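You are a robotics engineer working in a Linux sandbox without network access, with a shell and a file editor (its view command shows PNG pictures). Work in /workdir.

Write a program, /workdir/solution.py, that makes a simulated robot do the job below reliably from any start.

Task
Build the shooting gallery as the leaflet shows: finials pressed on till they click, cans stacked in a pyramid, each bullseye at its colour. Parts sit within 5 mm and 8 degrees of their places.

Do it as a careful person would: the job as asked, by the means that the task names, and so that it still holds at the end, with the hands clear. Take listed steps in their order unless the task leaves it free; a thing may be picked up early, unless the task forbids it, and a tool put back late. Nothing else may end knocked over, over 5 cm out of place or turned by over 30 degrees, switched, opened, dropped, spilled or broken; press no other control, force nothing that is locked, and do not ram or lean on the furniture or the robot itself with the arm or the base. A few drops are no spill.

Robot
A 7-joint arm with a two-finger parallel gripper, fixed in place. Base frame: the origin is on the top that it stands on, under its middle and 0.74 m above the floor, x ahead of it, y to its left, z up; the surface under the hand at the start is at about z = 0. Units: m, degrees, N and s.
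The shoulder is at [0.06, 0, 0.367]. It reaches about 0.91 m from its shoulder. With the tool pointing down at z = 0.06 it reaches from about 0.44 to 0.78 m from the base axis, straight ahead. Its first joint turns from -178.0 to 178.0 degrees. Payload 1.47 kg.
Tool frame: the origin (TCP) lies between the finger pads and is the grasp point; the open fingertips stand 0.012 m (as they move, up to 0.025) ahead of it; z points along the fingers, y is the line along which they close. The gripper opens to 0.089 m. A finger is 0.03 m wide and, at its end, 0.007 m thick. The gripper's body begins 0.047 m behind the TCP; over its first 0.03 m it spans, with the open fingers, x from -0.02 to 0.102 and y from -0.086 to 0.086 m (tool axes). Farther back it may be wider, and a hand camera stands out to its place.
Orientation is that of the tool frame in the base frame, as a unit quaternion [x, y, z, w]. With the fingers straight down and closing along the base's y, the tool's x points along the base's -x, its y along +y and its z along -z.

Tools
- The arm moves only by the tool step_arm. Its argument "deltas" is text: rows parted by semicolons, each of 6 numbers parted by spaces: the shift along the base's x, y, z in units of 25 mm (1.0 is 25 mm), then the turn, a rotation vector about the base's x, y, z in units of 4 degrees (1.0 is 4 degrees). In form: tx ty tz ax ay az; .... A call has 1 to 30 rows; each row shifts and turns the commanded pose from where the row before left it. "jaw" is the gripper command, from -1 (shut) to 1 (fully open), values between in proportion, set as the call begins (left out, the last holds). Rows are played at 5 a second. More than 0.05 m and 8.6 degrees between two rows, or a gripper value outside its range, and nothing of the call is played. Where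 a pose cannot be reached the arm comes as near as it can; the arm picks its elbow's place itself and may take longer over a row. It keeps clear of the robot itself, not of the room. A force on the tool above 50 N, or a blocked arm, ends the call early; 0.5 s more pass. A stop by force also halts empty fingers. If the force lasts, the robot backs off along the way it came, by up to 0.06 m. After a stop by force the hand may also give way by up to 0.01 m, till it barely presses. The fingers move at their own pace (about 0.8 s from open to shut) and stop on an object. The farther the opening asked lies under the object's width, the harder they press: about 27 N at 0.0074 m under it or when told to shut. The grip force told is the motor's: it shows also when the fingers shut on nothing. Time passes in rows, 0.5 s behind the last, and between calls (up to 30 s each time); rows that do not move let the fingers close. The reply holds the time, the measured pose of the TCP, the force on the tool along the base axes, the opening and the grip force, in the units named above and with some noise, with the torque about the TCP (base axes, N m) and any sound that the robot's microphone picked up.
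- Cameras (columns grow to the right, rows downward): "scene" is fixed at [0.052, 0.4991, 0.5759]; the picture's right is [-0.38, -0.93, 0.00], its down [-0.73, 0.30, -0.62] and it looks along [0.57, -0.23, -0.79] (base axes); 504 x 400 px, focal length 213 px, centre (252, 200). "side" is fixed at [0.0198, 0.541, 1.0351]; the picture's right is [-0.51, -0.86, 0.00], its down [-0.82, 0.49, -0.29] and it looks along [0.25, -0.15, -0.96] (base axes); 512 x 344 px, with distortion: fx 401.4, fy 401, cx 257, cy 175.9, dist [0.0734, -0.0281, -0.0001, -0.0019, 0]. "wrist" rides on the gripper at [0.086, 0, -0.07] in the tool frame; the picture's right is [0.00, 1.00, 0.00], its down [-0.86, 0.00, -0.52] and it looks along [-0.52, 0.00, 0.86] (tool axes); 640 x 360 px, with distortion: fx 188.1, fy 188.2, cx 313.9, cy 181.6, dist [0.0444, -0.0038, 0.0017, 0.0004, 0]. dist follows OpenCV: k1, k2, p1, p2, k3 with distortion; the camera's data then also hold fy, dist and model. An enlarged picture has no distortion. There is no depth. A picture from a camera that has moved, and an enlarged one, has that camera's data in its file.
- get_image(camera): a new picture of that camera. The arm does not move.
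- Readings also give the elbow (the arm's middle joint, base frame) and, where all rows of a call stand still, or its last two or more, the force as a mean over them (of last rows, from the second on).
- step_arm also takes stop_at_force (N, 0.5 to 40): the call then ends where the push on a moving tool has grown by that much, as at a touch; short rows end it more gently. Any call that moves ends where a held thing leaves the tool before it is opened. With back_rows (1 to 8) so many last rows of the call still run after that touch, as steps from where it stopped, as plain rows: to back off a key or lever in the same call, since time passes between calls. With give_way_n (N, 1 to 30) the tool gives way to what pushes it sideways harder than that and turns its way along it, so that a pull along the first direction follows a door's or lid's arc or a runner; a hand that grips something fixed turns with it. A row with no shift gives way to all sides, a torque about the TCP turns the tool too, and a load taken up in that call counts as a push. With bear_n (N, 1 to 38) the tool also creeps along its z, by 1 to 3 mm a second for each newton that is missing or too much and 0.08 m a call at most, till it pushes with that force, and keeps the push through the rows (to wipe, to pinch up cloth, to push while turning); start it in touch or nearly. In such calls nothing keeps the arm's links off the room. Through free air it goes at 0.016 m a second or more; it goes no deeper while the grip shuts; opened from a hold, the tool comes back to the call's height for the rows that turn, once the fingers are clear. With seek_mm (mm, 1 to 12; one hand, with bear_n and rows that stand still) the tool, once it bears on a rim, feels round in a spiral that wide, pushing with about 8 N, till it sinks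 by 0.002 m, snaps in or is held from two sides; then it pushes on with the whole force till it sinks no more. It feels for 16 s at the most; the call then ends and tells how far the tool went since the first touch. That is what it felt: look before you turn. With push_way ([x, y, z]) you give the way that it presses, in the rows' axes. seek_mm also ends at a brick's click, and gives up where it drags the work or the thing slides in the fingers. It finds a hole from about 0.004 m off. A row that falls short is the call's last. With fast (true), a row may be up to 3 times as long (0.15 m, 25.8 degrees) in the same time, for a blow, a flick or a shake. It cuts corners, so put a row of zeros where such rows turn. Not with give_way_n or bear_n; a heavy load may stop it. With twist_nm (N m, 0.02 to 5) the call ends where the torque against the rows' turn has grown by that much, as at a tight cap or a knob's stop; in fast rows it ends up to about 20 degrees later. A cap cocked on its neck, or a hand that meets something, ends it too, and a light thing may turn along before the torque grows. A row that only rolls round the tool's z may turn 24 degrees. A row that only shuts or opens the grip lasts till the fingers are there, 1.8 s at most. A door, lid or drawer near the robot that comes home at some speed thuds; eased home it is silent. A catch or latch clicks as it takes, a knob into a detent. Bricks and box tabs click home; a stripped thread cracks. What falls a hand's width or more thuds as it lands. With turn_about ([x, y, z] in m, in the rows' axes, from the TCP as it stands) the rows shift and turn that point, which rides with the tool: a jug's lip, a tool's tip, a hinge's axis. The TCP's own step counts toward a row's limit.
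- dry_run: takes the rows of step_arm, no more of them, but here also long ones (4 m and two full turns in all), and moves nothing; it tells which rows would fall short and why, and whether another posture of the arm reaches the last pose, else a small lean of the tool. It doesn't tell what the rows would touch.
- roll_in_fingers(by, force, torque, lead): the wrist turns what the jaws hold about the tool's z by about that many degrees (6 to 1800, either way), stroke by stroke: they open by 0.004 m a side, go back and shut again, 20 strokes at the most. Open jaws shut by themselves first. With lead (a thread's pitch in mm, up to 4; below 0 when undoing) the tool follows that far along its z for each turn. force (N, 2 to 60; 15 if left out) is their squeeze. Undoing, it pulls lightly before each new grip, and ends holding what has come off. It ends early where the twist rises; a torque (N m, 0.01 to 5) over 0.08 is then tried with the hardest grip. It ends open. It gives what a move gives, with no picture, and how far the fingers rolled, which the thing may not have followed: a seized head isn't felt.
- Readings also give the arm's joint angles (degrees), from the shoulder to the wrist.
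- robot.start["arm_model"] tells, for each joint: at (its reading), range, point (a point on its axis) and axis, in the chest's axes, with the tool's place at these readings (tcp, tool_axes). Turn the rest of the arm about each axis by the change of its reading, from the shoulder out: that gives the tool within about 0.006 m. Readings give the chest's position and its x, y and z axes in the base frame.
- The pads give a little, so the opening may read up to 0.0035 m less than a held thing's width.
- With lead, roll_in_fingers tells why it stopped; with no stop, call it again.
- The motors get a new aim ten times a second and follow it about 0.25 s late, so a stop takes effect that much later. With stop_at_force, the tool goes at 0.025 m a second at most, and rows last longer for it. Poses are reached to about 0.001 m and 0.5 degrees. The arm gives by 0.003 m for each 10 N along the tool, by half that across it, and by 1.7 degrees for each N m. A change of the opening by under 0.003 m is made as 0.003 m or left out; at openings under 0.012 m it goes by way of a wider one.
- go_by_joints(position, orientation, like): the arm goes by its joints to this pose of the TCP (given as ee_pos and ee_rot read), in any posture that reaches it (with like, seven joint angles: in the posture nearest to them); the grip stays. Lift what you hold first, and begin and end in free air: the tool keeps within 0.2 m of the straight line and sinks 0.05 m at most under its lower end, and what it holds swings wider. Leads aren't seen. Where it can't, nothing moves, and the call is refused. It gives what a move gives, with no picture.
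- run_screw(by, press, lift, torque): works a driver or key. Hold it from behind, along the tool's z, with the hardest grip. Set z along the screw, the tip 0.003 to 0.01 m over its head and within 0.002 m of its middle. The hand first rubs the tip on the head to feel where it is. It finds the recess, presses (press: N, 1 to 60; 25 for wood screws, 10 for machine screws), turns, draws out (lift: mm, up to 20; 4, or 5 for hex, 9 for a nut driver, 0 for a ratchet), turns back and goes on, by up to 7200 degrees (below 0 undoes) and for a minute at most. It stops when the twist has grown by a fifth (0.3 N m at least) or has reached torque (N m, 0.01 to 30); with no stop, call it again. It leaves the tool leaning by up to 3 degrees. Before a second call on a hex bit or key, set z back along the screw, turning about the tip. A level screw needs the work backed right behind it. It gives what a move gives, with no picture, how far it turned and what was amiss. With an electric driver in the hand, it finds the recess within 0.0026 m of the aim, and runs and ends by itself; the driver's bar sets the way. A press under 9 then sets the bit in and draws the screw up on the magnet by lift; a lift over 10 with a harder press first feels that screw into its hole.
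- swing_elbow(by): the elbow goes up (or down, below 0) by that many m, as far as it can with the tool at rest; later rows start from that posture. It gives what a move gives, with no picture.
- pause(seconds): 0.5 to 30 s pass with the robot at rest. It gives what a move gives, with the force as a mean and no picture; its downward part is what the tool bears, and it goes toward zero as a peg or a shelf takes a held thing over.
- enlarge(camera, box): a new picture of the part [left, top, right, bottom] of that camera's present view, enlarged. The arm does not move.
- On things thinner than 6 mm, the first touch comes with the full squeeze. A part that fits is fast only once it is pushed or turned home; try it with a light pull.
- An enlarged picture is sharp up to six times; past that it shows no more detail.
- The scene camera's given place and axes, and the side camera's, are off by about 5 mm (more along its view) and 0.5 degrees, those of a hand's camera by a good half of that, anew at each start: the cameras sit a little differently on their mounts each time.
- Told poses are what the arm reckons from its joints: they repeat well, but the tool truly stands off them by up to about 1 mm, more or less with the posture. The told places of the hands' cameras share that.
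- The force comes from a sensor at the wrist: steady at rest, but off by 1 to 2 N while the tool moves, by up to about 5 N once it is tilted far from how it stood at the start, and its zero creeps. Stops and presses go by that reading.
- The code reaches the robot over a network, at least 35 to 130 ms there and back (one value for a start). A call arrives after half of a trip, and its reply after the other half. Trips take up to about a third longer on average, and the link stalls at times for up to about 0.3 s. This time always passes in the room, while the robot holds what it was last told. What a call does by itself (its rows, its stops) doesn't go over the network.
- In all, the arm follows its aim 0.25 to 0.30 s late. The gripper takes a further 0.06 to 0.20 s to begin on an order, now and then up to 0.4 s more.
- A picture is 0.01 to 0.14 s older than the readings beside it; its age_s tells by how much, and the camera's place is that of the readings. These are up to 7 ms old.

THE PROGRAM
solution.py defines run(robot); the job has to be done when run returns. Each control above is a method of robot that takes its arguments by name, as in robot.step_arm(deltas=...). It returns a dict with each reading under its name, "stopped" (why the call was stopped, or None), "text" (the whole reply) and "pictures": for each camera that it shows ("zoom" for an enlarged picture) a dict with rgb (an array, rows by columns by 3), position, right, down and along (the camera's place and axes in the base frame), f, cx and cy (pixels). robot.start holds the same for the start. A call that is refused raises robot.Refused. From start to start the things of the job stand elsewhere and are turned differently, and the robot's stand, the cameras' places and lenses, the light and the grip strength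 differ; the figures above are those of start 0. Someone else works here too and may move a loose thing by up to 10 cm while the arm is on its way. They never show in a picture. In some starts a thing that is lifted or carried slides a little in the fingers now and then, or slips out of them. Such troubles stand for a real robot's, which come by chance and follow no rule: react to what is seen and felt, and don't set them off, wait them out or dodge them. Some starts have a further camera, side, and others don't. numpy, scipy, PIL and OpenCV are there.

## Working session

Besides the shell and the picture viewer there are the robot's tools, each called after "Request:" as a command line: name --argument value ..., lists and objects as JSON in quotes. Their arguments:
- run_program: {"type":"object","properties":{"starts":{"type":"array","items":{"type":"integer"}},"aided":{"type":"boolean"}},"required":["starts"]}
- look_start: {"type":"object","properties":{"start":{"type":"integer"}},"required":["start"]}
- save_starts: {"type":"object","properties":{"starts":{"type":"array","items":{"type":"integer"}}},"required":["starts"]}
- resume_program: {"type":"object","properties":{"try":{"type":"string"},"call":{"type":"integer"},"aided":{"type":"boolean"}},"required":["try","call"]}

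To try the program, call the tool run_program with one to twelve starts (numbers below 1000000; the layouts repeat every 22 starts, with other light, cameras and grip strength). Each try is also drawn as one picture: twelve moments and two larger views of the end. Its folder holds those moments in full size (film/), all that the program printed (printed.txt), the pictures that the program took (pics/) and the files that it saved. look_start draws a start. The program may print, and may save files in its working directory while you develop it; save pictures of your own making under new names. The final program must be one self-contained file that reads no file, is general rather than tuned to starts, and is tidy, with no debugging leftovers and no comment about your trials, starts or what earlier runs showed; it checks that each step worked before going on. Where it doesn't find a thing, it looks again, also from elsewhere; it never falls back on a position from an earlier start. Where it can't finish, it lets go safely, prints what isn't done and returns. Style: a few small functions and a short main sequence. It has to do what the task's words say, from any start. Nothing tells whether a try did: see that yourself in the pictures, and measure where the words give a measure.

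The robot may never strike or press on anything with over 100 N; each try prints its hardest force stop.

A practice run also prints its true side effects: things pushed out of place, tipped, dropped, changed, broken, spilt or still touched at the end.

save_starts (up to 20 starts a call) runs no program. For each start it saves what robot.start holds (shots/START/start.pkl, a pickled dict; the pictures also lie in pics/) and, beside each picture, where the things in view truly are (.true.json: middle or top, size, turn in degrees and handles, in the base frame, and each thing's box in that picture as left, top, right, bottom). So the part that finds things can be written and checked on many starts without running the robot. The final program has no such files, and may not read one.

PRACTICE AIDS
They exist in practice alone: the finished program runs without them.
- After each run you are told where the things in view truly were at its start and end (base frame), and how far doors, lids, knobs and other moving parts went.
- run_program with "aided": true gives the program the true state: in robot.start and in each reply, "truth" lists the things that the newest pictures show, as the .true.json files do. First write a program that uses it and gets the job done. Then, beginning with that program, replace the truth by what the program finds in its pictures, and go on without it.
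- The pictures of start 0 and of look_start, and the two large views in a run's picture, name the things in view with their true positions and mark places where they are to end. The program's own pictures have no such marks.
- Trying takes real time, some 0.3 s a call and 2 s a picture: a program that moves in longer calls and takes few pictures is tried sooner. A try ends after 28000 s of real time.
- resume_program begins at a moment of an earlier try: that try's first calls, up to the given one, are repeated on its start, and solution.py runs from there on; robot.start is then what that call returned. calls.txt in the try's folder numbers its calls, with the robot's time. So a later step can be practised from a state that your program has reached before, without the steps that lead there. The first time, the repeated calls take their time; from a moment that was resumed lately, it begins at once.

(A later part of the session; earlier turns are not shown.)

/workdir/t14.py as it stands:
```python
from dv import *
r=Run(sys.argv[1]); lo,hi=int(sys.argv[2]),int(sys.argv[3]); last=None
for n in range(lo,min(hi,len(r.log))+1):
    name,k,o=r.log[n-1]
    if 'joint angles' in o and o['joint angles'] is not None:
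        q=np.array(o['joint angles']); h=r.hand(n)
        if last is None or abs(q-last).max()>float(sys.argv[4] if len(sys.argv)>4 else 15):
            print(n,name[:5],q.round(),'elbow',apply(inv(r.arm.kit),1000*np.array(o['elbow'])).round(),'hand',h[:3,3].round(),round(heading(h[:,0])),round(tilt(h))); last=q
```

```bash
cd /workdir && cat src/j_steps.py src/z_main.py
```

```text
# ---------------------------------------------------------------- the steps

SLIDES = [(0.3, 0.3, 2, 0.2, 0.2, 0.2), (1, 0.3, 7, 0.3, 3, 0.3), (5, 0.5, 8, 1, 9, 1)]
FRONT = at(0, -220, 300) @ turn(z=-90) @ turn(y=25) @ at(*-MOUNT[:3, 3])


def sight(bench, part, spread, others=()):
    """Looks closely at a part and corrects its pose. The other poses are tried if the known ones fit poorly."""
    kind, views = part.kind, bench.look(part.kind.cloud(part.pose), part)

    def fitted(pose):
        rest = kind.rest(pose)
        twist = min(rest.yaws.step / 3, 12) if len(rest.yaws) > 1 else 0
        return fit(views, rest.shapes, pose, [*spread, twist], kind.stance(pose))

    fits = [fitted(pose) for pose in (part.pose, *part.rivals)]
    if max(quality for _, quality in fits) < 0.8:
        fits += map(fitted, others)
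    best = np.argmax([quality + 0.03 * (number == 0) for number, (_, quality) in enumerate(fits)])
    pose, quality = fits.pop(best)
    print('sight', kind.name, difference(part.pose, pose), round(quality, 2), np.array(sorted(q for _, q in fits)[::-1][:4]), kind.rests.index(kind.rest(pose))); _shot(views, kind.rest(pose).shapes, pose)  # dev
    if quality < 0.45 and shown(views, kind.rest(pose).shapes, pose):
        raise Trouble("it is not where it should be")
    part.pose, part.rivals = pose, [other for other, worth in fits if worth > 0.8 * quality][:4]


def above(hand, part):
    """The hand pose drawn back until the fingers are clear of the part."""
    way = way_out(hand)
    return at(*way * max(HOVER, ((part.kind.cloud(part.pose) - hand[:3, 3]) @ way).max() + 12)) @ hand


def approach(bench, planner):
    """Brings the open hand over the part that the planner chooses. Returns a plan that fits what is seen from there."""
    for _ in range(12):
        plan = planner()
        part, before = plan.part, plan.part.pose
        print('plan', part.kind.name, part.colour, 'rest', part.kind.rests.index(part.kind.rest(before)), 'cost', round(plan.cost, 1), 'grip', difference(np.eye(4), plan.grip).round(1), 'pick', plan.pick[:3, 3].round(), 'yaw', round(heading(plan.pick[:, 0])), 'tilt', round(tilt(plan.pick)), 'roll', round(np.degrees(plan.pick[2, 1])), round(bench.arm.spare(plan.pick)), 'seat' if plan.seat in bench.seats else plan.seat.pose[:3, 3])  # dev
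        bench.travel(above(plan.pick, part), plan.width + plan.slack)
        sight(bench, part, [4, 4, 0.5, 0, 0], part.kind.ways(before) if part.kind in (FINIAL, CAN) else ())
        plan.pick = part.pose @ inv(before) @ plan.pick
        if norm(part.kind.cloud(part.pose) - part.kind.cloud(before), axis=1).max() < 4:
            if bench.arm.reaches(plan.pick):
                return plan
            bench.failed_picks.append(plan.pick)
    raise Trouble("the arm cannot reach it")


def pick(bench, plan):
    """Grips the part and lifts it off, or out of its guides. Returns its pose in the hand."""
    arm, offset = bench.arm, plan.part.pose[:3, 3] - plan.seat.pose[:3, 3]
    must(arm.move(at(*-5 * way_out(plan.pick)) @ above(plan.pick, plan.part)))
    if not arm.move(plan.pick, 5, stop_at_force=6):
        arm.settle(plan.pick, [0, 0, 0])
    x, y, z = (inv(arm.hand) @ plan.pick)[:3, 3]
    if norm([x, y, z]) > 3:
        raise Trouble("the fingers did not get round it")
    arm.open_to(0)
    print('closed', round(arm.opening, 1), np.array([x, y, z]), arm.reading['wrist_force'], arm.reading['torque'], arm.reading['finger_force'])  # dev
    if not arm.holds(plan.width):
        raise Trouble("the jaws did not close on it")
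    guided = plan.seat.depth - offset[2] if norm(offset[:2]) < 10 else 0
    must(arm.move(at(z=18 + max(guided, 0)) @ plan.pick, 5))
    print('lifted', round(arm.opening, 1), arm.reading['wrist_force'], arm.reading['torque'])  # dev
    if not arm.holds(plan.width):
        raise Trouble("it slipped out of the fingers")
    return at(x, 0, z) @ inv(plan.grip)


def aim(bench, part, held, seat):
    """Measures the part in the hand, where it may have slid, and its seat. Returns both poses."""
    kind, shapes = part.kind, part.kind.rest(seat.pose).shapes
    views = bench.look(np.concatenate([kind.cloud(bench.arm.hand @ held), *(shape.points for shape in seat.shapes)]), part)
    hand = views[0].hand if views else bench.arm.hand
    pivot = at(*apply(hand, [0, 0, 8])) @ turn(z=heading(hand[:, 1]) - 90)
    fits = [fit(views, shapes, hand @ held, spread, pivot) for spread in SLIDES]
    pose, quality = fits[np.argmax([quality - 0.06 * number for number, (_, quality) in enumerate(fits)])]
    print('in hand', difference(hand @ held, pose), [round(float(q), 2) for _, q in fits]); _shot(views, shapes, pose)  # dev
    if quality < 0.4 and shown(views, shapes, pose) and seat in bench.seats:
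        raise Trouble("it cannot be made out in the hand")
    for view in views:
        view.blockers += [solid.put(pose) for solid in kind.solids]
    shift, quality = fit(views, seat.shapes, np.eye(4), [1.2, 1.2, 0.3, 0, 0, 0])
    seat.shapes and (print('site', shift[:3, 3], round(quality, 2)), _shot(views, seat.shapes, shift, True))  # dev
    return inv(hand) @ pose, (shift if quality > 0.5 else np.eye(4)) @ seat.pose


def lower(arm, held, goal, seat, play):
    """Lines the part up over its goal and lets it down till it bears. Returns whether it got there, within the play."""
    hand, height = goal @ inv(held), seat.depth + (6 if seat.depth else play + 2.5)
    must(arm.move(at(z=height) @ hand, 10, stop_at_force=10))
    arm.settle(at(z=height) @ hand, held[:3, 3])
    print('lined up', difference(at(z=height) @ goal, arm.hand @ held))  # dev
    stop = arm.move(at(z=-play - seat.push * 0.35) @ hand, 3 if seat.depth < 30 else 5, stop_at_force=seat.push)
    print('lowered', difference(goal, arm.hand @ held), arm.reading['wrist_force'], arm.reading['torque'], round(arm.opening, 1), bool(stop))  # dev
    if seat.kind in (POST, BULLSEYE) and seat.depth and play < arm.hand[2, 3] - hand[2, 3] < seat.depth + 3:
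        arm.play([STILL] * 5, bear_n=seat.push, seek_mm=3, push_way=[0, 0, -1])
        print('sought', difference(goal, arm.hand @ held), arm.reading['wrist_force'], arm.reading['torque'], round(arm.opening, 1), arm.reading['text'][:400])  # dev
    return arm.hand[2, 3] - hand[2, 3] < play


def place(bench, plan, held):
    """Carries the part over its seat, lowers it until it is home, and lets go."""
    arm, part, seat = bench.arm, plan.part, plan.seat
    bench.travel(at(z=plan.drop + seat.depth + 30) @ seat.pose @ inv(held), load=(part, held))
    for x, y in ((0, 0), (0, 0), (1.2, 0), (-1.2, 0), (0, 1.2), (0, -1.2)):
        held, goal = aim(bench, part, held, seat)
        home = lower(arm, held, at(x, y, plan.drop) @ goal, seat, max(3.5, seat.depth / 10) if seat in bench.seats else 8)
        if not arm.holds(plan.width):
            raise Trouble("it slipped out of the fingers")
        if home:
            arm.open_to(release_opening(plan.width, plan.gape))
            part.pose, part.rivals = goal, []
            return must(arm.move(above(arm.hand, part), 10))
        must(arm.move(at(z=seat.depth + 30) @ goal @ inv(held), 10))
    raise Trouble("it does not go in")


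def press_on(bench, part):
    """Presses on a finial with the shut fingertips, harder and harder, until it clicks."""
    arm, hands = bench.arm, [at(*part.pose[:3, 3]) @ at(z=20) @ turned for turned in part.kind.turns]
    _, best = best_hand(bench, part, hands, 0, 0, np.inf)
    if best is None:
        raise Trouble("it cannot be reached from above")
    bench.travel(at(z=15) @ hands[best], 1)
    arm.heard = ""
    for force in (16, 24, 32, 40):
        if "snap" not in arm.heard:
            arm.move(at(z=-2 - 0.45 * force) @ hands[best], 3, stop_at_force=force)
            print('pressed', force, difference(hands[best], arm.hand), arm.reading['wrist_force'], round(arm.opening, 1), arm.heard)  # dev
    must(arm.move(at(z=HOVER) @ hands[best], 10))
    if "snap" not in arm.heard:
        raise Trouble("it does not click")


def put_back(bench, plan, held):
    """Sets a part that is still in the jaws down where it came from."""
    if bench.arm.holds(plan.width):
        bench.travel(at(z=HOVER) @ plan.pick, load=(plan.part, held))
        bench.arm.move(plan.pick, 5, stop_at_force=5)


def let_go(arm):
    """Lowers whatever is in the jaws until it bears, opens them and lifts the hand."""
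    if arm.reading["finger_force"] > 8:
        if arm.opening > 3 and arm.reading["wrist_force"][2] < 2:
            arm.move(at(z=-max(arm.hand[2, 3] - 6, 0)) @ arm.hand, 5, stop_at_force=3)
        arm.open_to(release_opening(arm.opening, 8))
    arm.move(at(*way_out(arm.hand) * np.clip(200 - arm.hand[2, 3], 0, 50)) @ arm.hand, 10, stop_at_force=15)


def sits_right(bench, part, seat, tolerance):
    """Looks at a part from the front and tells whether it is in its seat."""
    sight(bench, part, [0.6, 0.6, 3, 1, 1] if seat.depth else [4, 4, 0.4, 0, 0])
    error = difference(seat.pose, part.pose)
    print('RESULT', part.kind.name, part.colour, error)  # dev
    return norm(error[:3]) < tolerance and norm(error[3:]) < 1.5 * tolerance


def carry(bench, planner):
    """Takes a part to the place that the planner chooses. Returns the plan."""
    plan = approach(bench, planner)
    bench.failed_picks.append(plan.pick)
    part, held = plan.part, pick(bench, plan)
    try:
        place(bench, plan, held)
    except Trouble:
        put_back(bench, plan, held)
        raise
    bench.failed_picks.pop()
    return plan


def fetch_strays(bench):
    """Brings stray finials in as soon as possible, before the gallery is in the way."""
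    for part in bench.strays():
        with suppress(NoRoom):
            carry(bench, lambda: fetch_plan(bench, part))


def drag(bench, part):
    """Bears on a part with the shut fingertips and draws it away."""
    arm, (first, last) = bench.arm, drag_plan(bench, part)
    print('drag', first[:3, 3], last[:3, 3], round(heading(first[:, 0])), round(tilt(first)))  # dev
    bench.travel(at(z=HOVER) @ first, 1)
    if arm.move(at(z=-8) @ first, 3, stop_at_force=4):
        print('touched', difference(first, arm.hand), arm.reading['wrist_force'])  # dev
        arm.move(at(*last[:3, 3] - first[:3, 3]) @ arm.hand, 2.5, bear_n=6, push_way=[0, 0, -1])
        print('dragged', difference(last, arm.hand), arm.reading['wrist_force'])  # dev
    must(arm.move(at(z=HOVER) @ arm.hand, 10))


def dislodge(bench, seat):
    """Takes or drags the seat's part out of a place where no usual grip works, and finds it anew."""
    for part in bench.loose(seat.kind, seat.colour)[:1]:
        fallen = part.kind in LONG and tilt(part.pose) > 5
        with suppress(NoRoom):
            if not (fallen and seat.rounds in (3, 5, 7)) and make_plan(bench, seat):
                return
        try:
            carry(bench, lambda: pinch_plan(bench, part))
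        except NoRoom:
            drag(bench, part)
        bench.take_stock()


def build(bench, seat):
    """Fills a seat and checks the result. A part that sits amiss is taken up again."""
    for _ in range(7):
        plan = carry(bench, lambda: make_plan(bench, seat))
        if plan.seat is not seat:
            continue
        if seat.kind is FINIAL:
            press_on(bench, plan.part)
        bench.travel(bench.arm.within_reach(FRONT, 25), WIDEST)
        if sits_right(bench, plan.part, seat, 3.5) or seat.kind is FINIAL:
            seat.part = plan.part
            return
    raise Trouble("it does not come to sit right")


def audit(bench):
    """Frees the seats of cans and bullseyes that are no longer in place."""
    seats = [seat for seat in bench.seats if seat.part and seat.kind in (CAN, BULLSEYE)]
    if seats:
        bench.travel(bench.arm.within_reach(FRONT, 25), WIDEST)
    for seat in seats:
        part, seat.part = seat.part, None
        with suppress(Trouble):
            seat.part = part if sits_right(bench, part, seat, 4.8) else None


# ---------------------------------------------------------------- the job

def work(bench):
    """One round: finds the loose parts and fills the free seats in order, until something goes wrong."""
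    try:
        bench.take_stock()
        if bench.next_seat().rounds > 1:
            dislodge(bench, bench.next_seat())
        while bench.next_seat():
            fetch_strays(bench)
            build(bench, bench.next_seat())
    except Trouble as trouble:
        seat = bench.next_seat()
        print(f"Trouble with the {seat.colour} {seat.kind.name}: {trouble}")
        let_go(bench.arm)
    with suppress(Trouble):
        audit(bench)


def run(robot):
    arm = Arm(robot)
    try:
        board_view = find_board(arm)
        calibrate(arm)
    except Trouble as trouble:
        print(f"Nothing was built: {trouble}")
        return
    bench = Bench(arm, board_view)
    while (seat := bench.next_seat()) and seat.rounds < 8:
        seat.rounds += 1
        work(bench)
    missing = [f"{seat.colour} {seat.kind.name}" for seat in bench.seats if not seat.part]
    print("Not done: " + ", ".join(missing) if missing else "The shooting gallery is built.")
```

```bash
cd /workdir && cat src/d_arm.py src/h_bench.py
```

```text
# ---------------------------------------------------------------- the arm

TOOL = at(z=25) @ turn(x=180)
MOUNT = at(86, 0, 95) @ turn(y=31.08) @ turn(z=-90) @ turn(x=180)
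WIDEST, STILL = 88.8, "0 0 0 0 0 0"
SHOULDER, UPPER_ARM, FOREARM, NEAREST, FARTHEST = np.array([60.0, 0.0, 367.0]), 298, 351, 155, 647
MAST = cylinder(40, (100, 1100), -105, 170)
STAND = [box(span(140), (-132, 215), (68, 100)), cylinder(85, (0, 68)), cylinder(80, (100, 480), 60), MAST]


def finger_rise(opening):
    """The fingertips move on an arc: how far they stand back at this opening."""
    return (opening / 2 - 10) ** 2 / 91


def finger_solids(opening):
    half, rise = opening / 2, finger_rise(opening)
    pieces = [(PAD, 0, 7.5, 0, 39), (9, 7.5, 13.5, 8, 39), (14, 4, 17, 39, 72)]
    return [box(span(x), (side * (half + inner), side * (half + outer)), (rise + low, rise + high))
            for side in (-1, 1) for x, inner, outer, low, high in pieces]


@lru_cache
def hand_cloud(opening):
    """Points on the hand, with the radius of the ball that each stands for."""
    half, rise = opening / 2, finger_rise(opening)
    elbow = [np.interp(opening, [6, 25, 40, 89], values) for values in ([56, 65, 70, 87], [64, 68, 72, 92])]
    joints = np.array([(half + 15, rise + 42), (half + 26, rise + 55), elbow, (52, elbow[1] + 30)])
    link = np.concatenate([np.linspace(a, b, 6) for a, b in zip(joints, joints[1:])])
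    fine = [solid.skin(6) for solid in finger_solids(opening)]
    fine += [np.c_[np.full(len(link), x), side * link[:, 0], link[:, 1]] for x in (-7, 7) for side in (-1, 1)]
    fine.append(box(span(14), span(14), span(14)).put(at(92, 0, 107) @ turn(y=36)).skin(7))
    coarse = [box((-20, 27), span(52), (72, 105)), box((-33, 37), span(52), (105, 165)),
              box((-58, -30), span(18), (105, 147)), box((35, 90), span(6), (120, 150))]
    fine, coarse = np.concatenate(fine), np.concatenate([solid.skin(13) for solid in coarse])
    wrist = np.linspace([0, 0, 190], [0, 0, 340], 6)
    return np.r_[fine, coarse, wrist], np.repeat([0, 2, 55], [len(fine), len(coarse), len(wrist)])


class Arm:
    """The robot, moved and read in the kit frame."""

    def __init__(self, robot):
        self.robot, self.reading, self.kit = robot, robot.start, np.eye(4)
        self.lens = robot.start["pictures"]["wrist"]
        self.mount, self.heard = MOUNT, ""

    @property
    def hand(self):
        tool = at(*1000 * np.asarray(self.reading["ee_pos"]))
        tool[:3, :3] = Rotation.from_quat(self.reading["ee_rot"]).as_matrix()
        return inv(self.kit) @ tool @ inv(TOOL)

    @property
    def opening(self):
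        return 1000 * self.reading["opening"]

    @property
    def shoulder(self):
        return (SHOULDER - self.kit[:3, 3]) @ self.kit[:3, :3]

    def joints(self, hand):
        """The middle of the wrist, which lies beside the hand's axis, and that of the elbow, when it is on top."""
        x, y, _ = coordinates(hand, self.shoulder)
        wrist = apply(hand, [76 * x / np.hypot(x, y), 76 * y / np.hypot(x, y), 272])
        x, y, z = wrist - self.shoulder
        length, level = norm([x, y, z]), np.hypot(x, y)
        cosine = (UPPER_ARM ** 2 + length ** 2 - FOREARM ** 2) / (2 * UPPER_ARM * length)
        rise = np.arctan2(z, level) + np.arccos(np.clip(cosine, -1, 1))
        return wrist, self.shoulder + UPPER_ARM * np.array([x / level * np.cos(rise), y / level * np.cos(rise), np.sin(rise)])

    def spare(self, hand):
        """How far the arm is from being stretched, from being folded, and from having its elbow at the mast."""
        wrist, elbow = self.joints(hand)
        length = norm(wrist - self.shoulder)
        return min(FARTHEST - length, length - NEAREST, MAST.distance(apply(self.kit, elbow)) - 95)

    def bend(self, hand):
        """How far the hand is bent down from the forearm's line. Near 0, the wrist may flip over."""
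        wrist, elbow = self.joints(hand)
        over = np.cross(turn(z=self.outward(hand) + 90)[:3, 0], elbow - wrist)
        return np.degrees(np.arcsin(hand[:3, 2] @ over / norm(over)))

    def forearm_gap(self, hand, solids, drift=0):
        """The room round the forearm, if the elbow may drift sideways by so many degrees.

        The forearm bulges to one side at the wrist. It comes low only if the hand leans.
        """
        if tilt(hand) < 22:
            return 30
        wrist, elbow = self.joints(hand)
        bulge, axis = 0.9 * np.cross(hand[:3, 2], wrist - hand[:3, 3]), (wrist - self.shoulder) / norm(wrist - self.shoulder)
        middles = [apply(motion([*wrist, *axis * angle]), (elbow - wrist) / 2) for angle in {-drift, 0, drift}]
        points = np.concatenate([[wrist], *(np.linspace(wrist + bulge, middle, 7) for middle in middles)])
        return clearance(points, [solid for solid in solids if solid.bounds[1][2] < 300], 52)

    def within_reach(self, hand, margin=0):
        """The pose, shifted toward or away from the shoulder if it is too far or too near."""
        way = turn(z=self.outward(hand))[:3, 0]
        poses = (at(*shift * way) @ hand for shift in sorted(range(-400, 400, 4), key=abs))
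        return next((pose for pose in poses if self.spare(pose) >= margin), hand)

    def outward(self, hand):
        return heading(apply(hand, [0, 0, 272]) - self.shoulder)

    def swing(self, hand):
        """How far the camera is turned away from pointing outward. The last joint ends at 175 degrees."""
        return wrap(self.outward(hand) - heading(hand[:, 0]))

    def between(self, start, end, spacing):
        """Poses along the straight line, turning the way that the last joint allows."""
        yaws = [heading(start[:, 0]), heading(end[:, 0])]
        yaw = wrap(self.outward(end) - self.outward(start)) - self.swing(end) + self.swing(start)
        leans = [turn(z=-angle) @ at(*-pose[:3, 3]) @ pose for angle, pose in zip(yaws, (start, end))]
        lean, shift = difference(*leans), end[:3, 3] - start[:3, 3]
        count = int(np.ceil(max(norm(shift) / spacing, (abs(yaw) + norm(lean)) / min(spacing / 3, 8), 1)))
        return [at(*start[:3, 3] + share * shift) @ turn(z=yaws[0] + share * yaw) @ motion(share * lean) @ leans[0]
                for share in np.arange(1, count + 1) / count]

    def rows(self, poses):
        tools, rows = [self.kit @ pose @ TOOL for pose in [self.hand, *poses]], []
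        for step in map(difference, tools, tools[1:]):
            count = int(max(norm(step[:3]) / 45, norm(step[3:]) / 8)) + 1
            rows += [" ".join(f"{value:.4f}" for value in step / count / np.repeat([25, 4], 3))] * count
        return rows

    def play(self, rows, **options):
        """Returns why the robot stopped early, if it did."""
        for first in range(0, len(rows), 30):
            try:
                self.reading = self.robot.step_arm(deltas=";".join(rows[first:first + 30]), **options)
            except self.robot.Refused as refusal:
                return f"refused a move: {refusal}"
            self.heard += self.reading.get("heard") or ""
            if self.reading["stopped"]:
                return self.reading["stopped"]

    def follow(self, poses, **options):
        return self.play(self.rows([*poses, poses[-1]]), **options)

    def move(self, hand, spacing=30, **options):
        return self.follow(self.between(self.hand, hand, spacing), **options)

    def settle(self, hand, point):
        """Corrects the pose in small steps until this point of the hand frame is where it should be."""
        for _ in range(3):
            if norm(apply(self.hand, point) - apply(hand, point)) > 0.45:
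                self.follow([hand])

    def take_posture(self, hand, joints):
        """Goes by the joints to a pose close by, with joint angles like these."""
        tool = self.kit @ hand @ TOOL
        with suppress(self.robot.Refused):
            self.reading = self.robot.go_by_joints(position=(tool[:3, 3] / 1000).tolist(), like=list(map(float, joints)),
                                                   orientation=Rotation.from_matrix(tool[:3, :3]).as_quat().tolist())

    def untwist(self):
        """Turns the camera outward, with the elbow on top and the wrist in mid-range. This takes free air."""
        hand = at(*self.hand[:3, 3]) @ turn(z=self.outward(self.hand))
        self.take_posture(hand, [heading(self.kit @ hand[:, 0]), -10, 0, 125, 0, 60, 0])
        print('untwisted', np.round(self.reading["joint angles"]), self.reading['t'])  # dev

    def raise_elbow(self):
        """The elbow drifts sideways as the arm moves. Brings it back on top, in small steps, with the hand at rest."""
        for _ in range(12):
            joints = np.array(self.reading["joint angles"])
            step = np.clip(joints[2], -25, 25)
            if abs(step) < 12:
                return
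            joints[[0, 2]] += step, -step
            self.take_posture(self.hand, joints)
            print('elbow', joints.round(), np.round(self.reading["joint angles"]), self.reading['t'])  # dev
            if abs(self.reading["joint angles"][2]) > abs(joints[2] + step) - 2:
                return

    def reaches(self, hand):
        """Asks the robot whether it can go straight to this pose."""
        return "would fall short" not in self.robot.dry_run(deltas=";".join(self.rows([hand])))

    def open_to(self, opening):
        self.play([STILL] * 3, jaw=float(np.clip(2 * opening / WIDEST - 1, -1, 1)))

    def holds(self, width):
        return self.reading["finger_force"] > 8 and min(width - 4, 0.6 * width) < self.opening < width + 3

    def wrist_view(self, picture):
        hand = self.hand
        hand[:3, :3] = (inv(self.kit) @ told_camera(picture) @ inv(MOUNT))[:3, :3]
        palm = box((-20, 27), span(self.opening / 2 + 45), (70, 165))
        return View(picture, hand @ self.mount, hand, [solid.put(hand) for solid in (*finger_solids(self.opening + 1), palm)])

    def look(self, points=None):
        """A picture from the hand's camera, enlarged round the points if any are given."""
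        size = np.array(self.lens["rgb"].shape[1::-1])
        if points is not None:
            pixels = View(self.lens, self.hand @ self.mount).project(points).clip(0, size)
            half = size * np.clip(((np.ptp(pixels, axis=0) + 16) / size).max(), 1 / 6, 1) / 2
            middle = np.clip((pixels.min(0) + pixels.max(0)) / 2, half, size - half)
        if points is None or half[0] > 0.4 * size[0]:
            return self.wrist_view(self.robot.get_image(camera="wrist")["pictures"]["wrist"])
        frame = [int(value) for value in np.r_[middle - half, middle + half]]
        return self.wrist_view(self.robot.enlarge(camera="wrist", box=frame)["pictures"]["zoom"])


# ---------------------------------------------------------------- what is where

HEADINGS = (90, -90, 45, 135, 0, 180, -45, -135)
ON_MAT = [(-270, -30), (-270, 150), (-90, 150), (-90, -30), (90, -30), (90, 150), (270, 150), (270, -30)]
OFF_MAT = [(330, 290), (-330, 290), (-450, 200), (-450, -30), (-420, -250), (-170, -250), (50, -250), (350, -250)]


class Bench:
    """The arm, the room and the parts, as far as they are known."""

    def __init__(self, arm, board_view):
        self.arm, self.gains, self.parts, self.holders = arm, white_balance(board_view), [], []
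        self.failed_picks, self.leaflet = [], LEAFLET
        self.fixed = ROOM + [solid.put(inv(arm.kit)) for solid in STAND]
        self.seats = building_order(1 if arm.shoulder[0] > 0 else -1, dot_colours(board_view, self.gains))

    def solids(self, without=None, but=GROUND):
        """All that is in the way, without one part and some of the room."""
        parts = [solid for part in self.parts if part is not without for solid in part.solids]
        return [solid for solid in self.fixed + self.leaflet + self.holders + parts if solid not in but]

    def next_seat(self):
        return next((seat for seat in self.seats if not seat.part), None)

    def loose(self, kind, colour):
        seated = [seat.part for seat in self.seats]
        return [part for part in self.parts if (part.kind, part.colour) == (kind, colour) and part not in seated]

    def untried(self, picks):
        return [pick for pick in picks if all(np.abs(difference(pick, other)).max() > 4 for other in self.failed_picks)]

    def strays(self):
        """The finials that have rolled to the edge of the arm's reach."""
        return [part for part in self.loose(FINIAL, "white") if self.arm.spare(at(*part.pose[:3, 3])) < -60]

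    def route(self, end, load):
        """Legs that lead up, across and down, no higher than is needed to pass everything."""
        arm, routes = self.arm, []
        start, solids = arm.hand, self.solids(load[0] if load else None, but=())
        points, radii = hand_cloud(round(arm.opening))
        if load:
            cloud = load[0].kind.cloud(load[1])
            points, radii = np.r_[points, cloud], np.r_[radii, np.zeros(len(cloud))]

        def gap(poses, drift=0):
            return min(min(clearance(apply(pose, points), solids, radii), arm.forearm_gap(pose, solids, drift)) for pose in poses)

        for aside, rise in product(((0, 0), (0, 55), (-20, 0), (20, 0), (0, 20), (0, -20)), range(0, 260, 15)):
            height, out = max(start[2, 3], end[2, 3]) + rise, at(*aside) @ start
            tops = [at(z=height - pose[2, 3]) @ pose for pose in (out, end)]
            if max(map(tilt, tops)) > 25 and norm(difference(start, end)) > 40:
                tops[1:1] = map(levelled, tops)
            stops = [start, out, *map(arm.within_reach, tops), end]
            legs = [arm.between(a, b, 15) for a, b in zip(stops, stops[1:])]
            legs[2:-1] = [[arm.within_reach(pose) for leg in legs[2:-1] for pose in leg]]
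            across = gap(legs[2], 80)
            worst = min(across, gap(legs[0] + legs[1] + legs[3])) if across > -3 else across
            routes.append((min(across / 10, worst, 1) - (norm(aside) + rise) / 5000, worst, legs))
            if across >= 10 and worst >= 1:
                break
        _, worst, legs = max(routes, key=lambda route: route[0])
        print('travel', '%d/%d' % aside if any(aside) else 0, rise, round(_, 2), round(worst, 1), end[:3, 3])  # dev
        if worst < -3:
            raise NoRoom("there is no free way for the hand")
        return [[*leg[::-2][::-1], leg[-1]] for leg in legs]

    def go(self, end, load):
        out, up, across, down = self.route(end, load)
        poses = out + up
        for stage in np.array_split(across, len(across) // 14 + 1):
            must(self.arm.follow([*poses, *stage]))
            self.arm.raise_elbow()
            poses = []
        must(self.arm.follow(down))

    def travel(self, end, opening=None, load=None):
        """Brings the hand to a pose, either with this opening or with a load: a part and its pose in the hand.

        A wrist that has flipped over is first turned back, high up in free air.
        """
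        arm = self.arm
        if opening and opening < arm.opening - 2:
            arm.open_to(opening)
        if abs(arm.reading["joint angles"][4]) > 100:
            self.go(at(*arm.shoulder[:2], 330) @ turn(z=arm.outward(np.eye(4))) @ at(380), load)
            arm.untwist()
        self.go(end, load)
        if opening and opening > arm.opening + 2:
            arm.open_to(opening)

    def look(self, points, without=None):
        """One close picture of the points, or two if they stretch far."""
        arm = self.arm
        whole = View(arm.lens, arm.hand @ arm.mount)
        points = points[whole.sees(points)]
        if len(points) < 2:
            return []
        rows = whole.project(points)[:, 1]
        groups = [rows <= rows.mean(), rows > rows.mean()] if np.ptp(rows) > 170 else [rows > 0]
        views = [arm.look(points[group]) for group in groups]
        for view in views:
            view.blockers += self.solids(without)
        return views

    def look_down(self, x, y, points):
        """A close and a wide picture from above a place, or none if the hand cannot get there."""
        try:
            self.travel(viewpoint(self.arm, x, y, 330, HEADINGS, -20), WIDEST)
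        except NoRoom:
            return []
        return [self.arm.look(points), self.arm.look()]

    def inspect(self, survey, kind, colour, poses):
        """Looks at a doubtful place from three sides, and also tries the part propped up on something."""
        cloud, views = np.concatenate([kind.cloud(pose) for pose in poses]), []
        (x, y, _), frame = cloud.mean(0), corners(*zip(cloud.min(0) - 12, cloud.max(0) + 12))
        for right, back in ((-75, -45), (75, -45), (0, 80)):
            views += self.look_down(x + right, min(y + back, 190), frame)[:1]
        for view in views:
            view.blockers += self.solids()
        fits = survey.rank(kind, colour, poses, views)
        if fits[0][0] < 0.85:
            fits += survey.rank(kind, colour, [at(z=4) @ pose for _, pose in fits[:8]], views, True)
        fits.sort(key=lambda result: -result[0])
        print('inspect', kind.name, colour, round(x), round(y), ' '.join('%d:%.2f' % (kind.rests.index(kind.rest(p)), q) for q, p in fits[:5])); _shot(views, kind.rest(fits[0][1]).shapes, fits[0][1])  # dev
        return fits

    def room_for(self, kind, pose):
        """Whether such a part could have this pose, given what is known to be there."""
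        others, cloud = self.solids(but=GROUND + self.holders), kind.cloud(at(z=2) @ pose)
        return np.mean(np.min([solid.distance(cloud) for solid in others], axis=0) < 1) < 0.25

    def accept(self, kind, colour, fits, least):
        """Adds the part to the known ones if its best fit is good enough."""
        merit, pose = fits[0]
        if merit < least or not self.room_for(kind, pose):
            return False
        rivals = [pose]
        for worth, other in fits:
            if worth > 0.65 * merit and all(norm(difference(other, same)) > 25 for r in rivals for same in kind.alike(r)):
                rivals.append(other)
        self.parts.append(Part(kind, colour, pose, rivals[1:5]))
        print('find', kind.name, colour, '%.2f' % merit, 'rest', kind.rests.index(kind.rest(pose)), difference(np.eye(4), kind.stance(pose)).round(), ' '.join('%d:%.2f' % (kind.rests.index(kind.rest(p)), q) for q, p in fits[1:4]), 'rivals', len(rivals) - 1)  # dev
        return True

    def find(self, survey, kind, colour, earlier, inspections):
        """Looks for as many parts of this sort as are still needed. Returns whether all were found."""
        seats, doubtful = [seat for seat in self.seats if (seat.kind, seat.colour, seat.part) == (kind, colour, None)], []
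        wary = any(seat.rounds > 1 for seat in seats)
        survey.block([TUB] + [solid for solid in self.solids(but=ROOM) if solid.bounds[1][2] > 70])
        guesses = chain(survey.guesses(kind, colour, lambda pose: self.room_for(kind, pose), len(seats) + 7),
                        ((0.5, [thing.pose]) for thing in [*earlier, self.next_seat()]
                         if (thing.kind, thing.colour) == (kind, colour) and self.room_for(kind, thing.pose)))
        for score, poses in guesses:
            fits = survey.rank(kind, colour, poses, survey.views)
            print('      ', ' '.join('%d:%.2f' % (kind.rests.index(kind.rest(p)), q) for q, p in fits[:8])) if VERBOSE else 0  # dev
            if not self.accept(kind, colour, fits, 0.8 if wary or tilt(fits[0][1]) > 1 else 0.58):
                doubtful.append((score + fits[0][0], [pose for _, pose in fits[:3]] + poses))
            if len(self.loose(kind, colour)) == len(seats):
                return True
        if inspections and kind in LONG and (poses := survey.slanting(kind, colour, self.solids(but=[TABLE, MAT]))):
            doubtful.append((np.inf, [pose for _, pose in survey.rank(kind, colour, poses, survey.views, True)[:4]]))
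        for _, poses in sorted(doubtful, key=lambda place: -place[0])[:inspections]:
            if len(self.loose(kind, colour)) < len(seats) and self.room_for(kind, poses[0]):
                self.accept(kind, colour, self.inspect(survey, kind, colour, poses), 0.5)
        return len(self.loose(kind, colour)) == len(seats)

    def take_stock(self):
        """Forgets where the loose parts were and finds them anew, the large ones first.

        If one is missing, the rest of the table is searched, too, and doubtful places are inspected.
        """
        earlier, views, seated = self.parts, [], [seat.part for seat in self.seats if seat.part]
        sorts = sorted({(seat.kind, seat.colour) for seat in self.seats if not seat.part},
                       key=lambda sort: (-norm(sort[0].solids[0].half), sort[1]))
        farther = [place for place in OFF_MAT if norm(place - self.arm.shoulder[:2]) > 270]
        for places, inspections in ((ON_MAT, 0), (farther, 5)):
            views += [view for x, y in places for view in self.look_down(x, y, corners(span(190, x), span(115, y), [0]))]
            _pk.dump(([(v.picture, v.camera, v.hand) for v in views], self.arm.kit, self.arm.mount), open('survey.pkl', 'wb')); _pk.dump(([(v.picture, v.camera, v.hand) for v in views], self.arm.kit, self.arm.mount, [(self.seats.index(s), s.part.pose) for s in self.seats if s.part]), open('s%04d.pkl' % len(_log), 'wb')) if inspections else 0  # dev
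            shift, quality = fit(views[1::2], [LEAFLET_OUTLINE], np.eye(4), [25, 6, 0, 0, 0, 1.5], at(0, 198))
            print('leaflet', difference(at(0, 198), shift @ at(0, 198)), quality)  # dev
            if quality > 0.6 or not earlier:
                self.leaflet = [solid.put(shift) for solid in LEAFLET]
            survey, self.parts = Survey(views, self.gains), list(seated)
            if all([self.find(survey, kind, colour, earlier, inspections) for kind, colour in sorts]):
                break
        self.holders = self.holders or [solid.put(part.pose) for part in self.parts for solid in part.kind.holder]
```

```bash
cd /workdir && cat lg.sh; grep -n "^ *[0-9]* *!\|plan \|Trouble\|TEST" runs/027_start77/log.txt | grep -n -i "finial\|!\|Trouble\|TEST" | cut -c1-220 | head -60
```

```text
#!/bin/bash
# lg.sh run lo hi [width]
awk -v lo=$2 -v hi=$3 '{n=substr($1,2,length($1)-2)+0; if(n>=lo&&n<=hi) print}' runs/$1/log.txt | grep -v -E 'elbow|travel 0 [0-9]+ (1.0|0.9)|find (can|bullseye|post|beam) [a-z]+ [01]\.[0-9]+ rest 0' | sed 's/np.float64//g; s/  */ /g' | cut -c1-${4:-170}
2:56:[82] plan finial white rest 1 cost 12.4 grip [  -4.3   -0.7    4.8   53.   -14.7 -168.2] pick [-295.  246.    5.] yaw 110 tilt 55 roll 0 2 [-240.  -165.    -0.5]
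8:144:[261] plan finial white rest 1 cost 12.7 grip [  -2.3   -4.1    5.1   31.3   18.1 -116.8] pick [-240. -170.    4.] yaw 90 tilt 60 roll 0 7 seat
9:147:[265] Trouble with the white finial: the arm was stopped in row 15: the arm was blocked (arm near the robot's body)
10:197:[339] plan finial white rest 1 cost 12.9 grip [  -2.3   -4.1    5.1   31.3   18.1 -116.8] pick [-241. -169.    4.] yaw 94 tilt 60 roll 0 7 seat
11:201:[344] Trouble with the white finial: the arm was stopped in row 3: the arm was blocked (arm near the robot's body)
12:254:[421] plan finial white rest 1 cost 12.8 grip [  -2.3   -4.1    5.1   31.3   18.1 -116.8] pick [-241. -168.    4.] yaw 94 tilt 60 roll 0 7 seat
13:262:[436] Trouble: test drop finial [-306. -182.  183.   23.  106. -110.]
14:263:[436] Trouble with the white finial: test
15:323:[530] plan finial white rest 3 cost 2.2 grip [  0.5   0.    8.5 166.3  -0.  -68.9] pick [-176. -203.    3.] yaw -110 tilt 45 roll 0 136 [ -10.  -175.    -0.5]
16:337:[555] plan finial white rest 0 cost 1.2 grip [  -4.6   -3.9    8.3   24.4    8.9 -138.2] pick [254. 103.   8.] yaw 150 tilt 20 roll 0 199 seat
17:345:[568] Trouble with the white finial: the arm was stopped in row 16: the held thing left the tool
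18:414:[698] plan finial white rest 1 cost 0.6 grip [   7.     0.     6.5 -127.3   -0.   127.3] pick [  -4. -175.   -7.] yaw -179 tilt 0 roll 0 55 [-250.  -175.    -0.5]
19:424:[717] plan finial white rest 1 cost 7.2 grip [ -1.9   0.3   4.  -65.3   5.7 157.7] pick [-246. -175.    1.] yaw 180 tilt 45 roll 0 80 [   0. -175.  -11.]
20:433:[739] plan finial white rest 0 cost 1.2 grip [  -4.6   -3.9    8.3   24.4    8.9 -138.2] pick [  -6. -174.   -3.] yaw 170 tilt 20 roll 0 65 seat
21:451:[773] Trouble with the white finial: none was found
22:508:[865] Trouble with the white finial: none was found
23:565:[957] Trouble with the white finial: none was found
24:620:[1047] Trouble with the white finial: none was found
25:684:[1155] Trouble with the white finial: none was found
26:739:[1244] Trouble with the white finial: none was found
27:801:[1349] Trouble with the white finial: none was found
28:861:[1452] Trouble with the white finial: none was found
29:920:[1554] Trouble with the white finial: none was found
```

```bash
cd /workdir && ./lg.sh 027_start77 78 112 220; echo ...; ./lg.sh 027_start77 255 270 220;  echo ...; ./lg.sh 027_start77 335 346 220; echo ...; ./lg.sh 027_start77 418 436 220; python3 t14.py runs/027_start77 258 267;  python3 t14.py runs/027_start77 338 346; python3 t14.py runs/027_start77 420 436
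```

```text
[82] sight post [-1.06 0.76 -0.38 0. 0.19 0.02] 0.78 [] 0
[82] RESULT post wood [-0.59 0.77 -0.38 0. 0.19 0.02]
[82] plan finial white rest 1 cost 12.4 grip [ -4.3 -0.7 4.8 53. -14.7 -168.2] pick [-295. 246. 5.] yaw 110 tilt 55 roll 0 2 [-240. -165. -0.5]
[91] sight finial [ 0.77 -0.24 0.1 0. 0. 0.96] 1.0 [0.38] 1
[98] closed 20.4 [-0.43 -0.3 0.08] [0.4, -0.3, 0.0] [-0.02, 0.04, 0.08] 28.0
[99] lifted 20.4 [0.0, -0.4, -0.2] [0.0, -0.02, 0.07]
[104] in hand [-0.04 1.7 -2.25 -3.66 -0.98 1.65] [0.5, 0.6, 0.77]
[106] lined up [-0.2 -0.07 -0.1 0.17 -0.13 0.04]
[107] lowered [-0.3 0.33 -1.2 0.17 -0.13 0.04] [-0.1, -0.3, 0.9] [-0.03, 0.0, 0.04] 20.4 True
[109] plan post wood rest 0 cost 0.6 grip [ 0. 0. 89.8 0. 0. 180. ] pick [211. 135. 89.] yaw 0 tilt 0 roll 0 154 seat
...
[261] sight beam [-0.32 0.52 0.63 0.12 0.4 0.27] 0.96 [] 0
[261] RESULT beam red [-0.32 0.52 0.63 0.12 0.4 0.27]
[261] plan finial white rest 1 cost 12.7 grip [ -2.3 -4.1 5.1 31.3 18.1 -116.8] pick [-240. -170. 4.] yaw 90 tilt 60 roll 0 7 seat
[265] ! step_arm {'stopped': "stopped in row 15: the arm was blocked (arm near the robot's body); th"}
[265] Trouble with the white finial: the arm was stopped in row 15: the arm was blocked (arm near the robot's body)
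...
[339] leaflet [-21.43 -1.02 -0. -0. 0. -0.45] 0.6059602649006622
[339] find finial white 0.92 rest 0 [259. 100. -0. 0. -0. -0.] 1:0.62 2:0.60 1:0.59 rivals 2
[339] find finial white 0.81 rest 1 [-240. -174. -11. -0. 0. -86.] 1:0.79 1:0.77 1:0.63 rivals 6
[339] plan finial white rest 1 cost 12.9 grip [ -2.3 -4.1 5.1 31.3 18.1 -116.8] pick [-241. -169. 4.] yaw 94 tilt 60 roll 0 7 seat
[344] ! step_arm {'stopped': "stopped in row 3: the arm was blocked (arm near the robot's body); the"}
[344] Trouble with the white finial: the arm was stopped in row 3: the arm was blocked (arm near the robot's body)
...
[421] leaflet [-21.57 -1.14 0. -0. 0. -0.62] 0.6072607260726073
[421] find finial white 0.90 rest 0 [259. 100. -0. 0. -0. -0.] 1:0.59 1:0.58 1:0.57 rivals 1
[421] find finial white 0.88 rest 1 [-240. -173. -11. -0. 0. -86.] 1:0.86 1:0.84 1:0.84 rivals 5
[421] plan finial white rest 1 cost 12.8 grip [ -2.3 -4.1 5.1 31.3 18.1 -116.8] pick [-241. -168. 4.] yaw 94 tilt 60 roll 0 7 seat
[427] sight finial [-0.05 -0.78 0.25 -0. -0. 1.14] 1.0 [0.49 0.44 0.44 0.32] 1
[433] closed 20.4 [-0.11 -0.04 0.36] [-0.6, -0.5, 1.7] [-0.02, -0.01, 0.1] 27.9
[434] lifted 20.4 [0.5, -0.3, -0.1] [-0.04, 0.01, 0.06]
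[435] ! step_arm {'stopped': 'stopped in row 10: the held thing left the tool; the commanded pose is', 'heard': 'thud'}
[436] Trouble: test drop finial [-306. -182. 183. 23. 106. -110.]
[436] Trouble with the white finial: test
258 go_by [ 82.  -9.   3. 137. -31.  54. -77.] elbow [ 389. -232.  653.] hand [  -1. -102.  250.] -90 25
263 step_ [ 80.   8.  -2. 114.   0.  58. -32.] elbow [ 305. -213.  638.] hand [ -93. -128.  251.] -160 0
264 step_ [ 92.  30. -11.  83.   6.  68.  60.] elbow [ 202. -227.  582.] hand [-214. -162.  250.] 110 0
265 step_ [106.  55.  -9.  52. -36.  84. 107.] elbow [ 135. -297.  483.] hand [-283. -185.  249.] 90 45
267 step_ [ 84.  44.  -1.  62. -20.  72.  89.] elbow [ 155. -201.  528.] hand [-270.  -61.  252.] 90 20
340 step_ [109. -11.   2. 143. -22.  57. 124.] elbow [ 401. -230.  653.] hand [  50. -281.  210.] 90 20
341 step_ [100.  24. -16. 100.   7.  58.  78.] elbow [ 231. -245.  603.] hand [-171. -196.  211.] 94 0
342 go_by [ 87.  23.  -0. 100.   0.  57.  83.] elbow [ 233. -221.  605.] hand [-171. -195.  211.] 94 0
343 step_ [109.  70.  -8.  39. -51.  88. 110.] elbow [ 114. -316.  406.] hand [-311. -189.  210.] 94 60
346 step_ [ 78.  55.  17.  49. -14.  78.  87.] elbow [ 129. -188.  482.] hand [-298. -172.  212.] 94 0
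422 step_ [108. -11.   2. 143. -22.  57. 124.] elbow [ 402. -230.  653.] hand [  50. -281.  211.] 90 20
423 step_ [101.  21. -16. 104.   7.  56.  80.] elbow [ 244. -245.  611.] hand [-157. -201.  212.] 93 0
424 go_by [ 87.  20.   1. 104.  -0.  56.  84.] elbow [ 245. -222.  612.] hand [-158. -201.  212.] 93 0
425 step_ [109.  68.  -8.  42. -51.  88. 112.] elbow [ 117. -315.  417.] hand [-306. -186.  211.] 94 60
426 step_ [108.  68.  -6.  68. -56.  73. 133.] elbow [ 115. -313.  414.] hand [-241. -168.   39.] 94 60
435 step_ [107.  65.  -5.  48. -52.  83. 114.] elbow [ 118. -308.  429.] hand [-306. -187.  187.] 95 57
```

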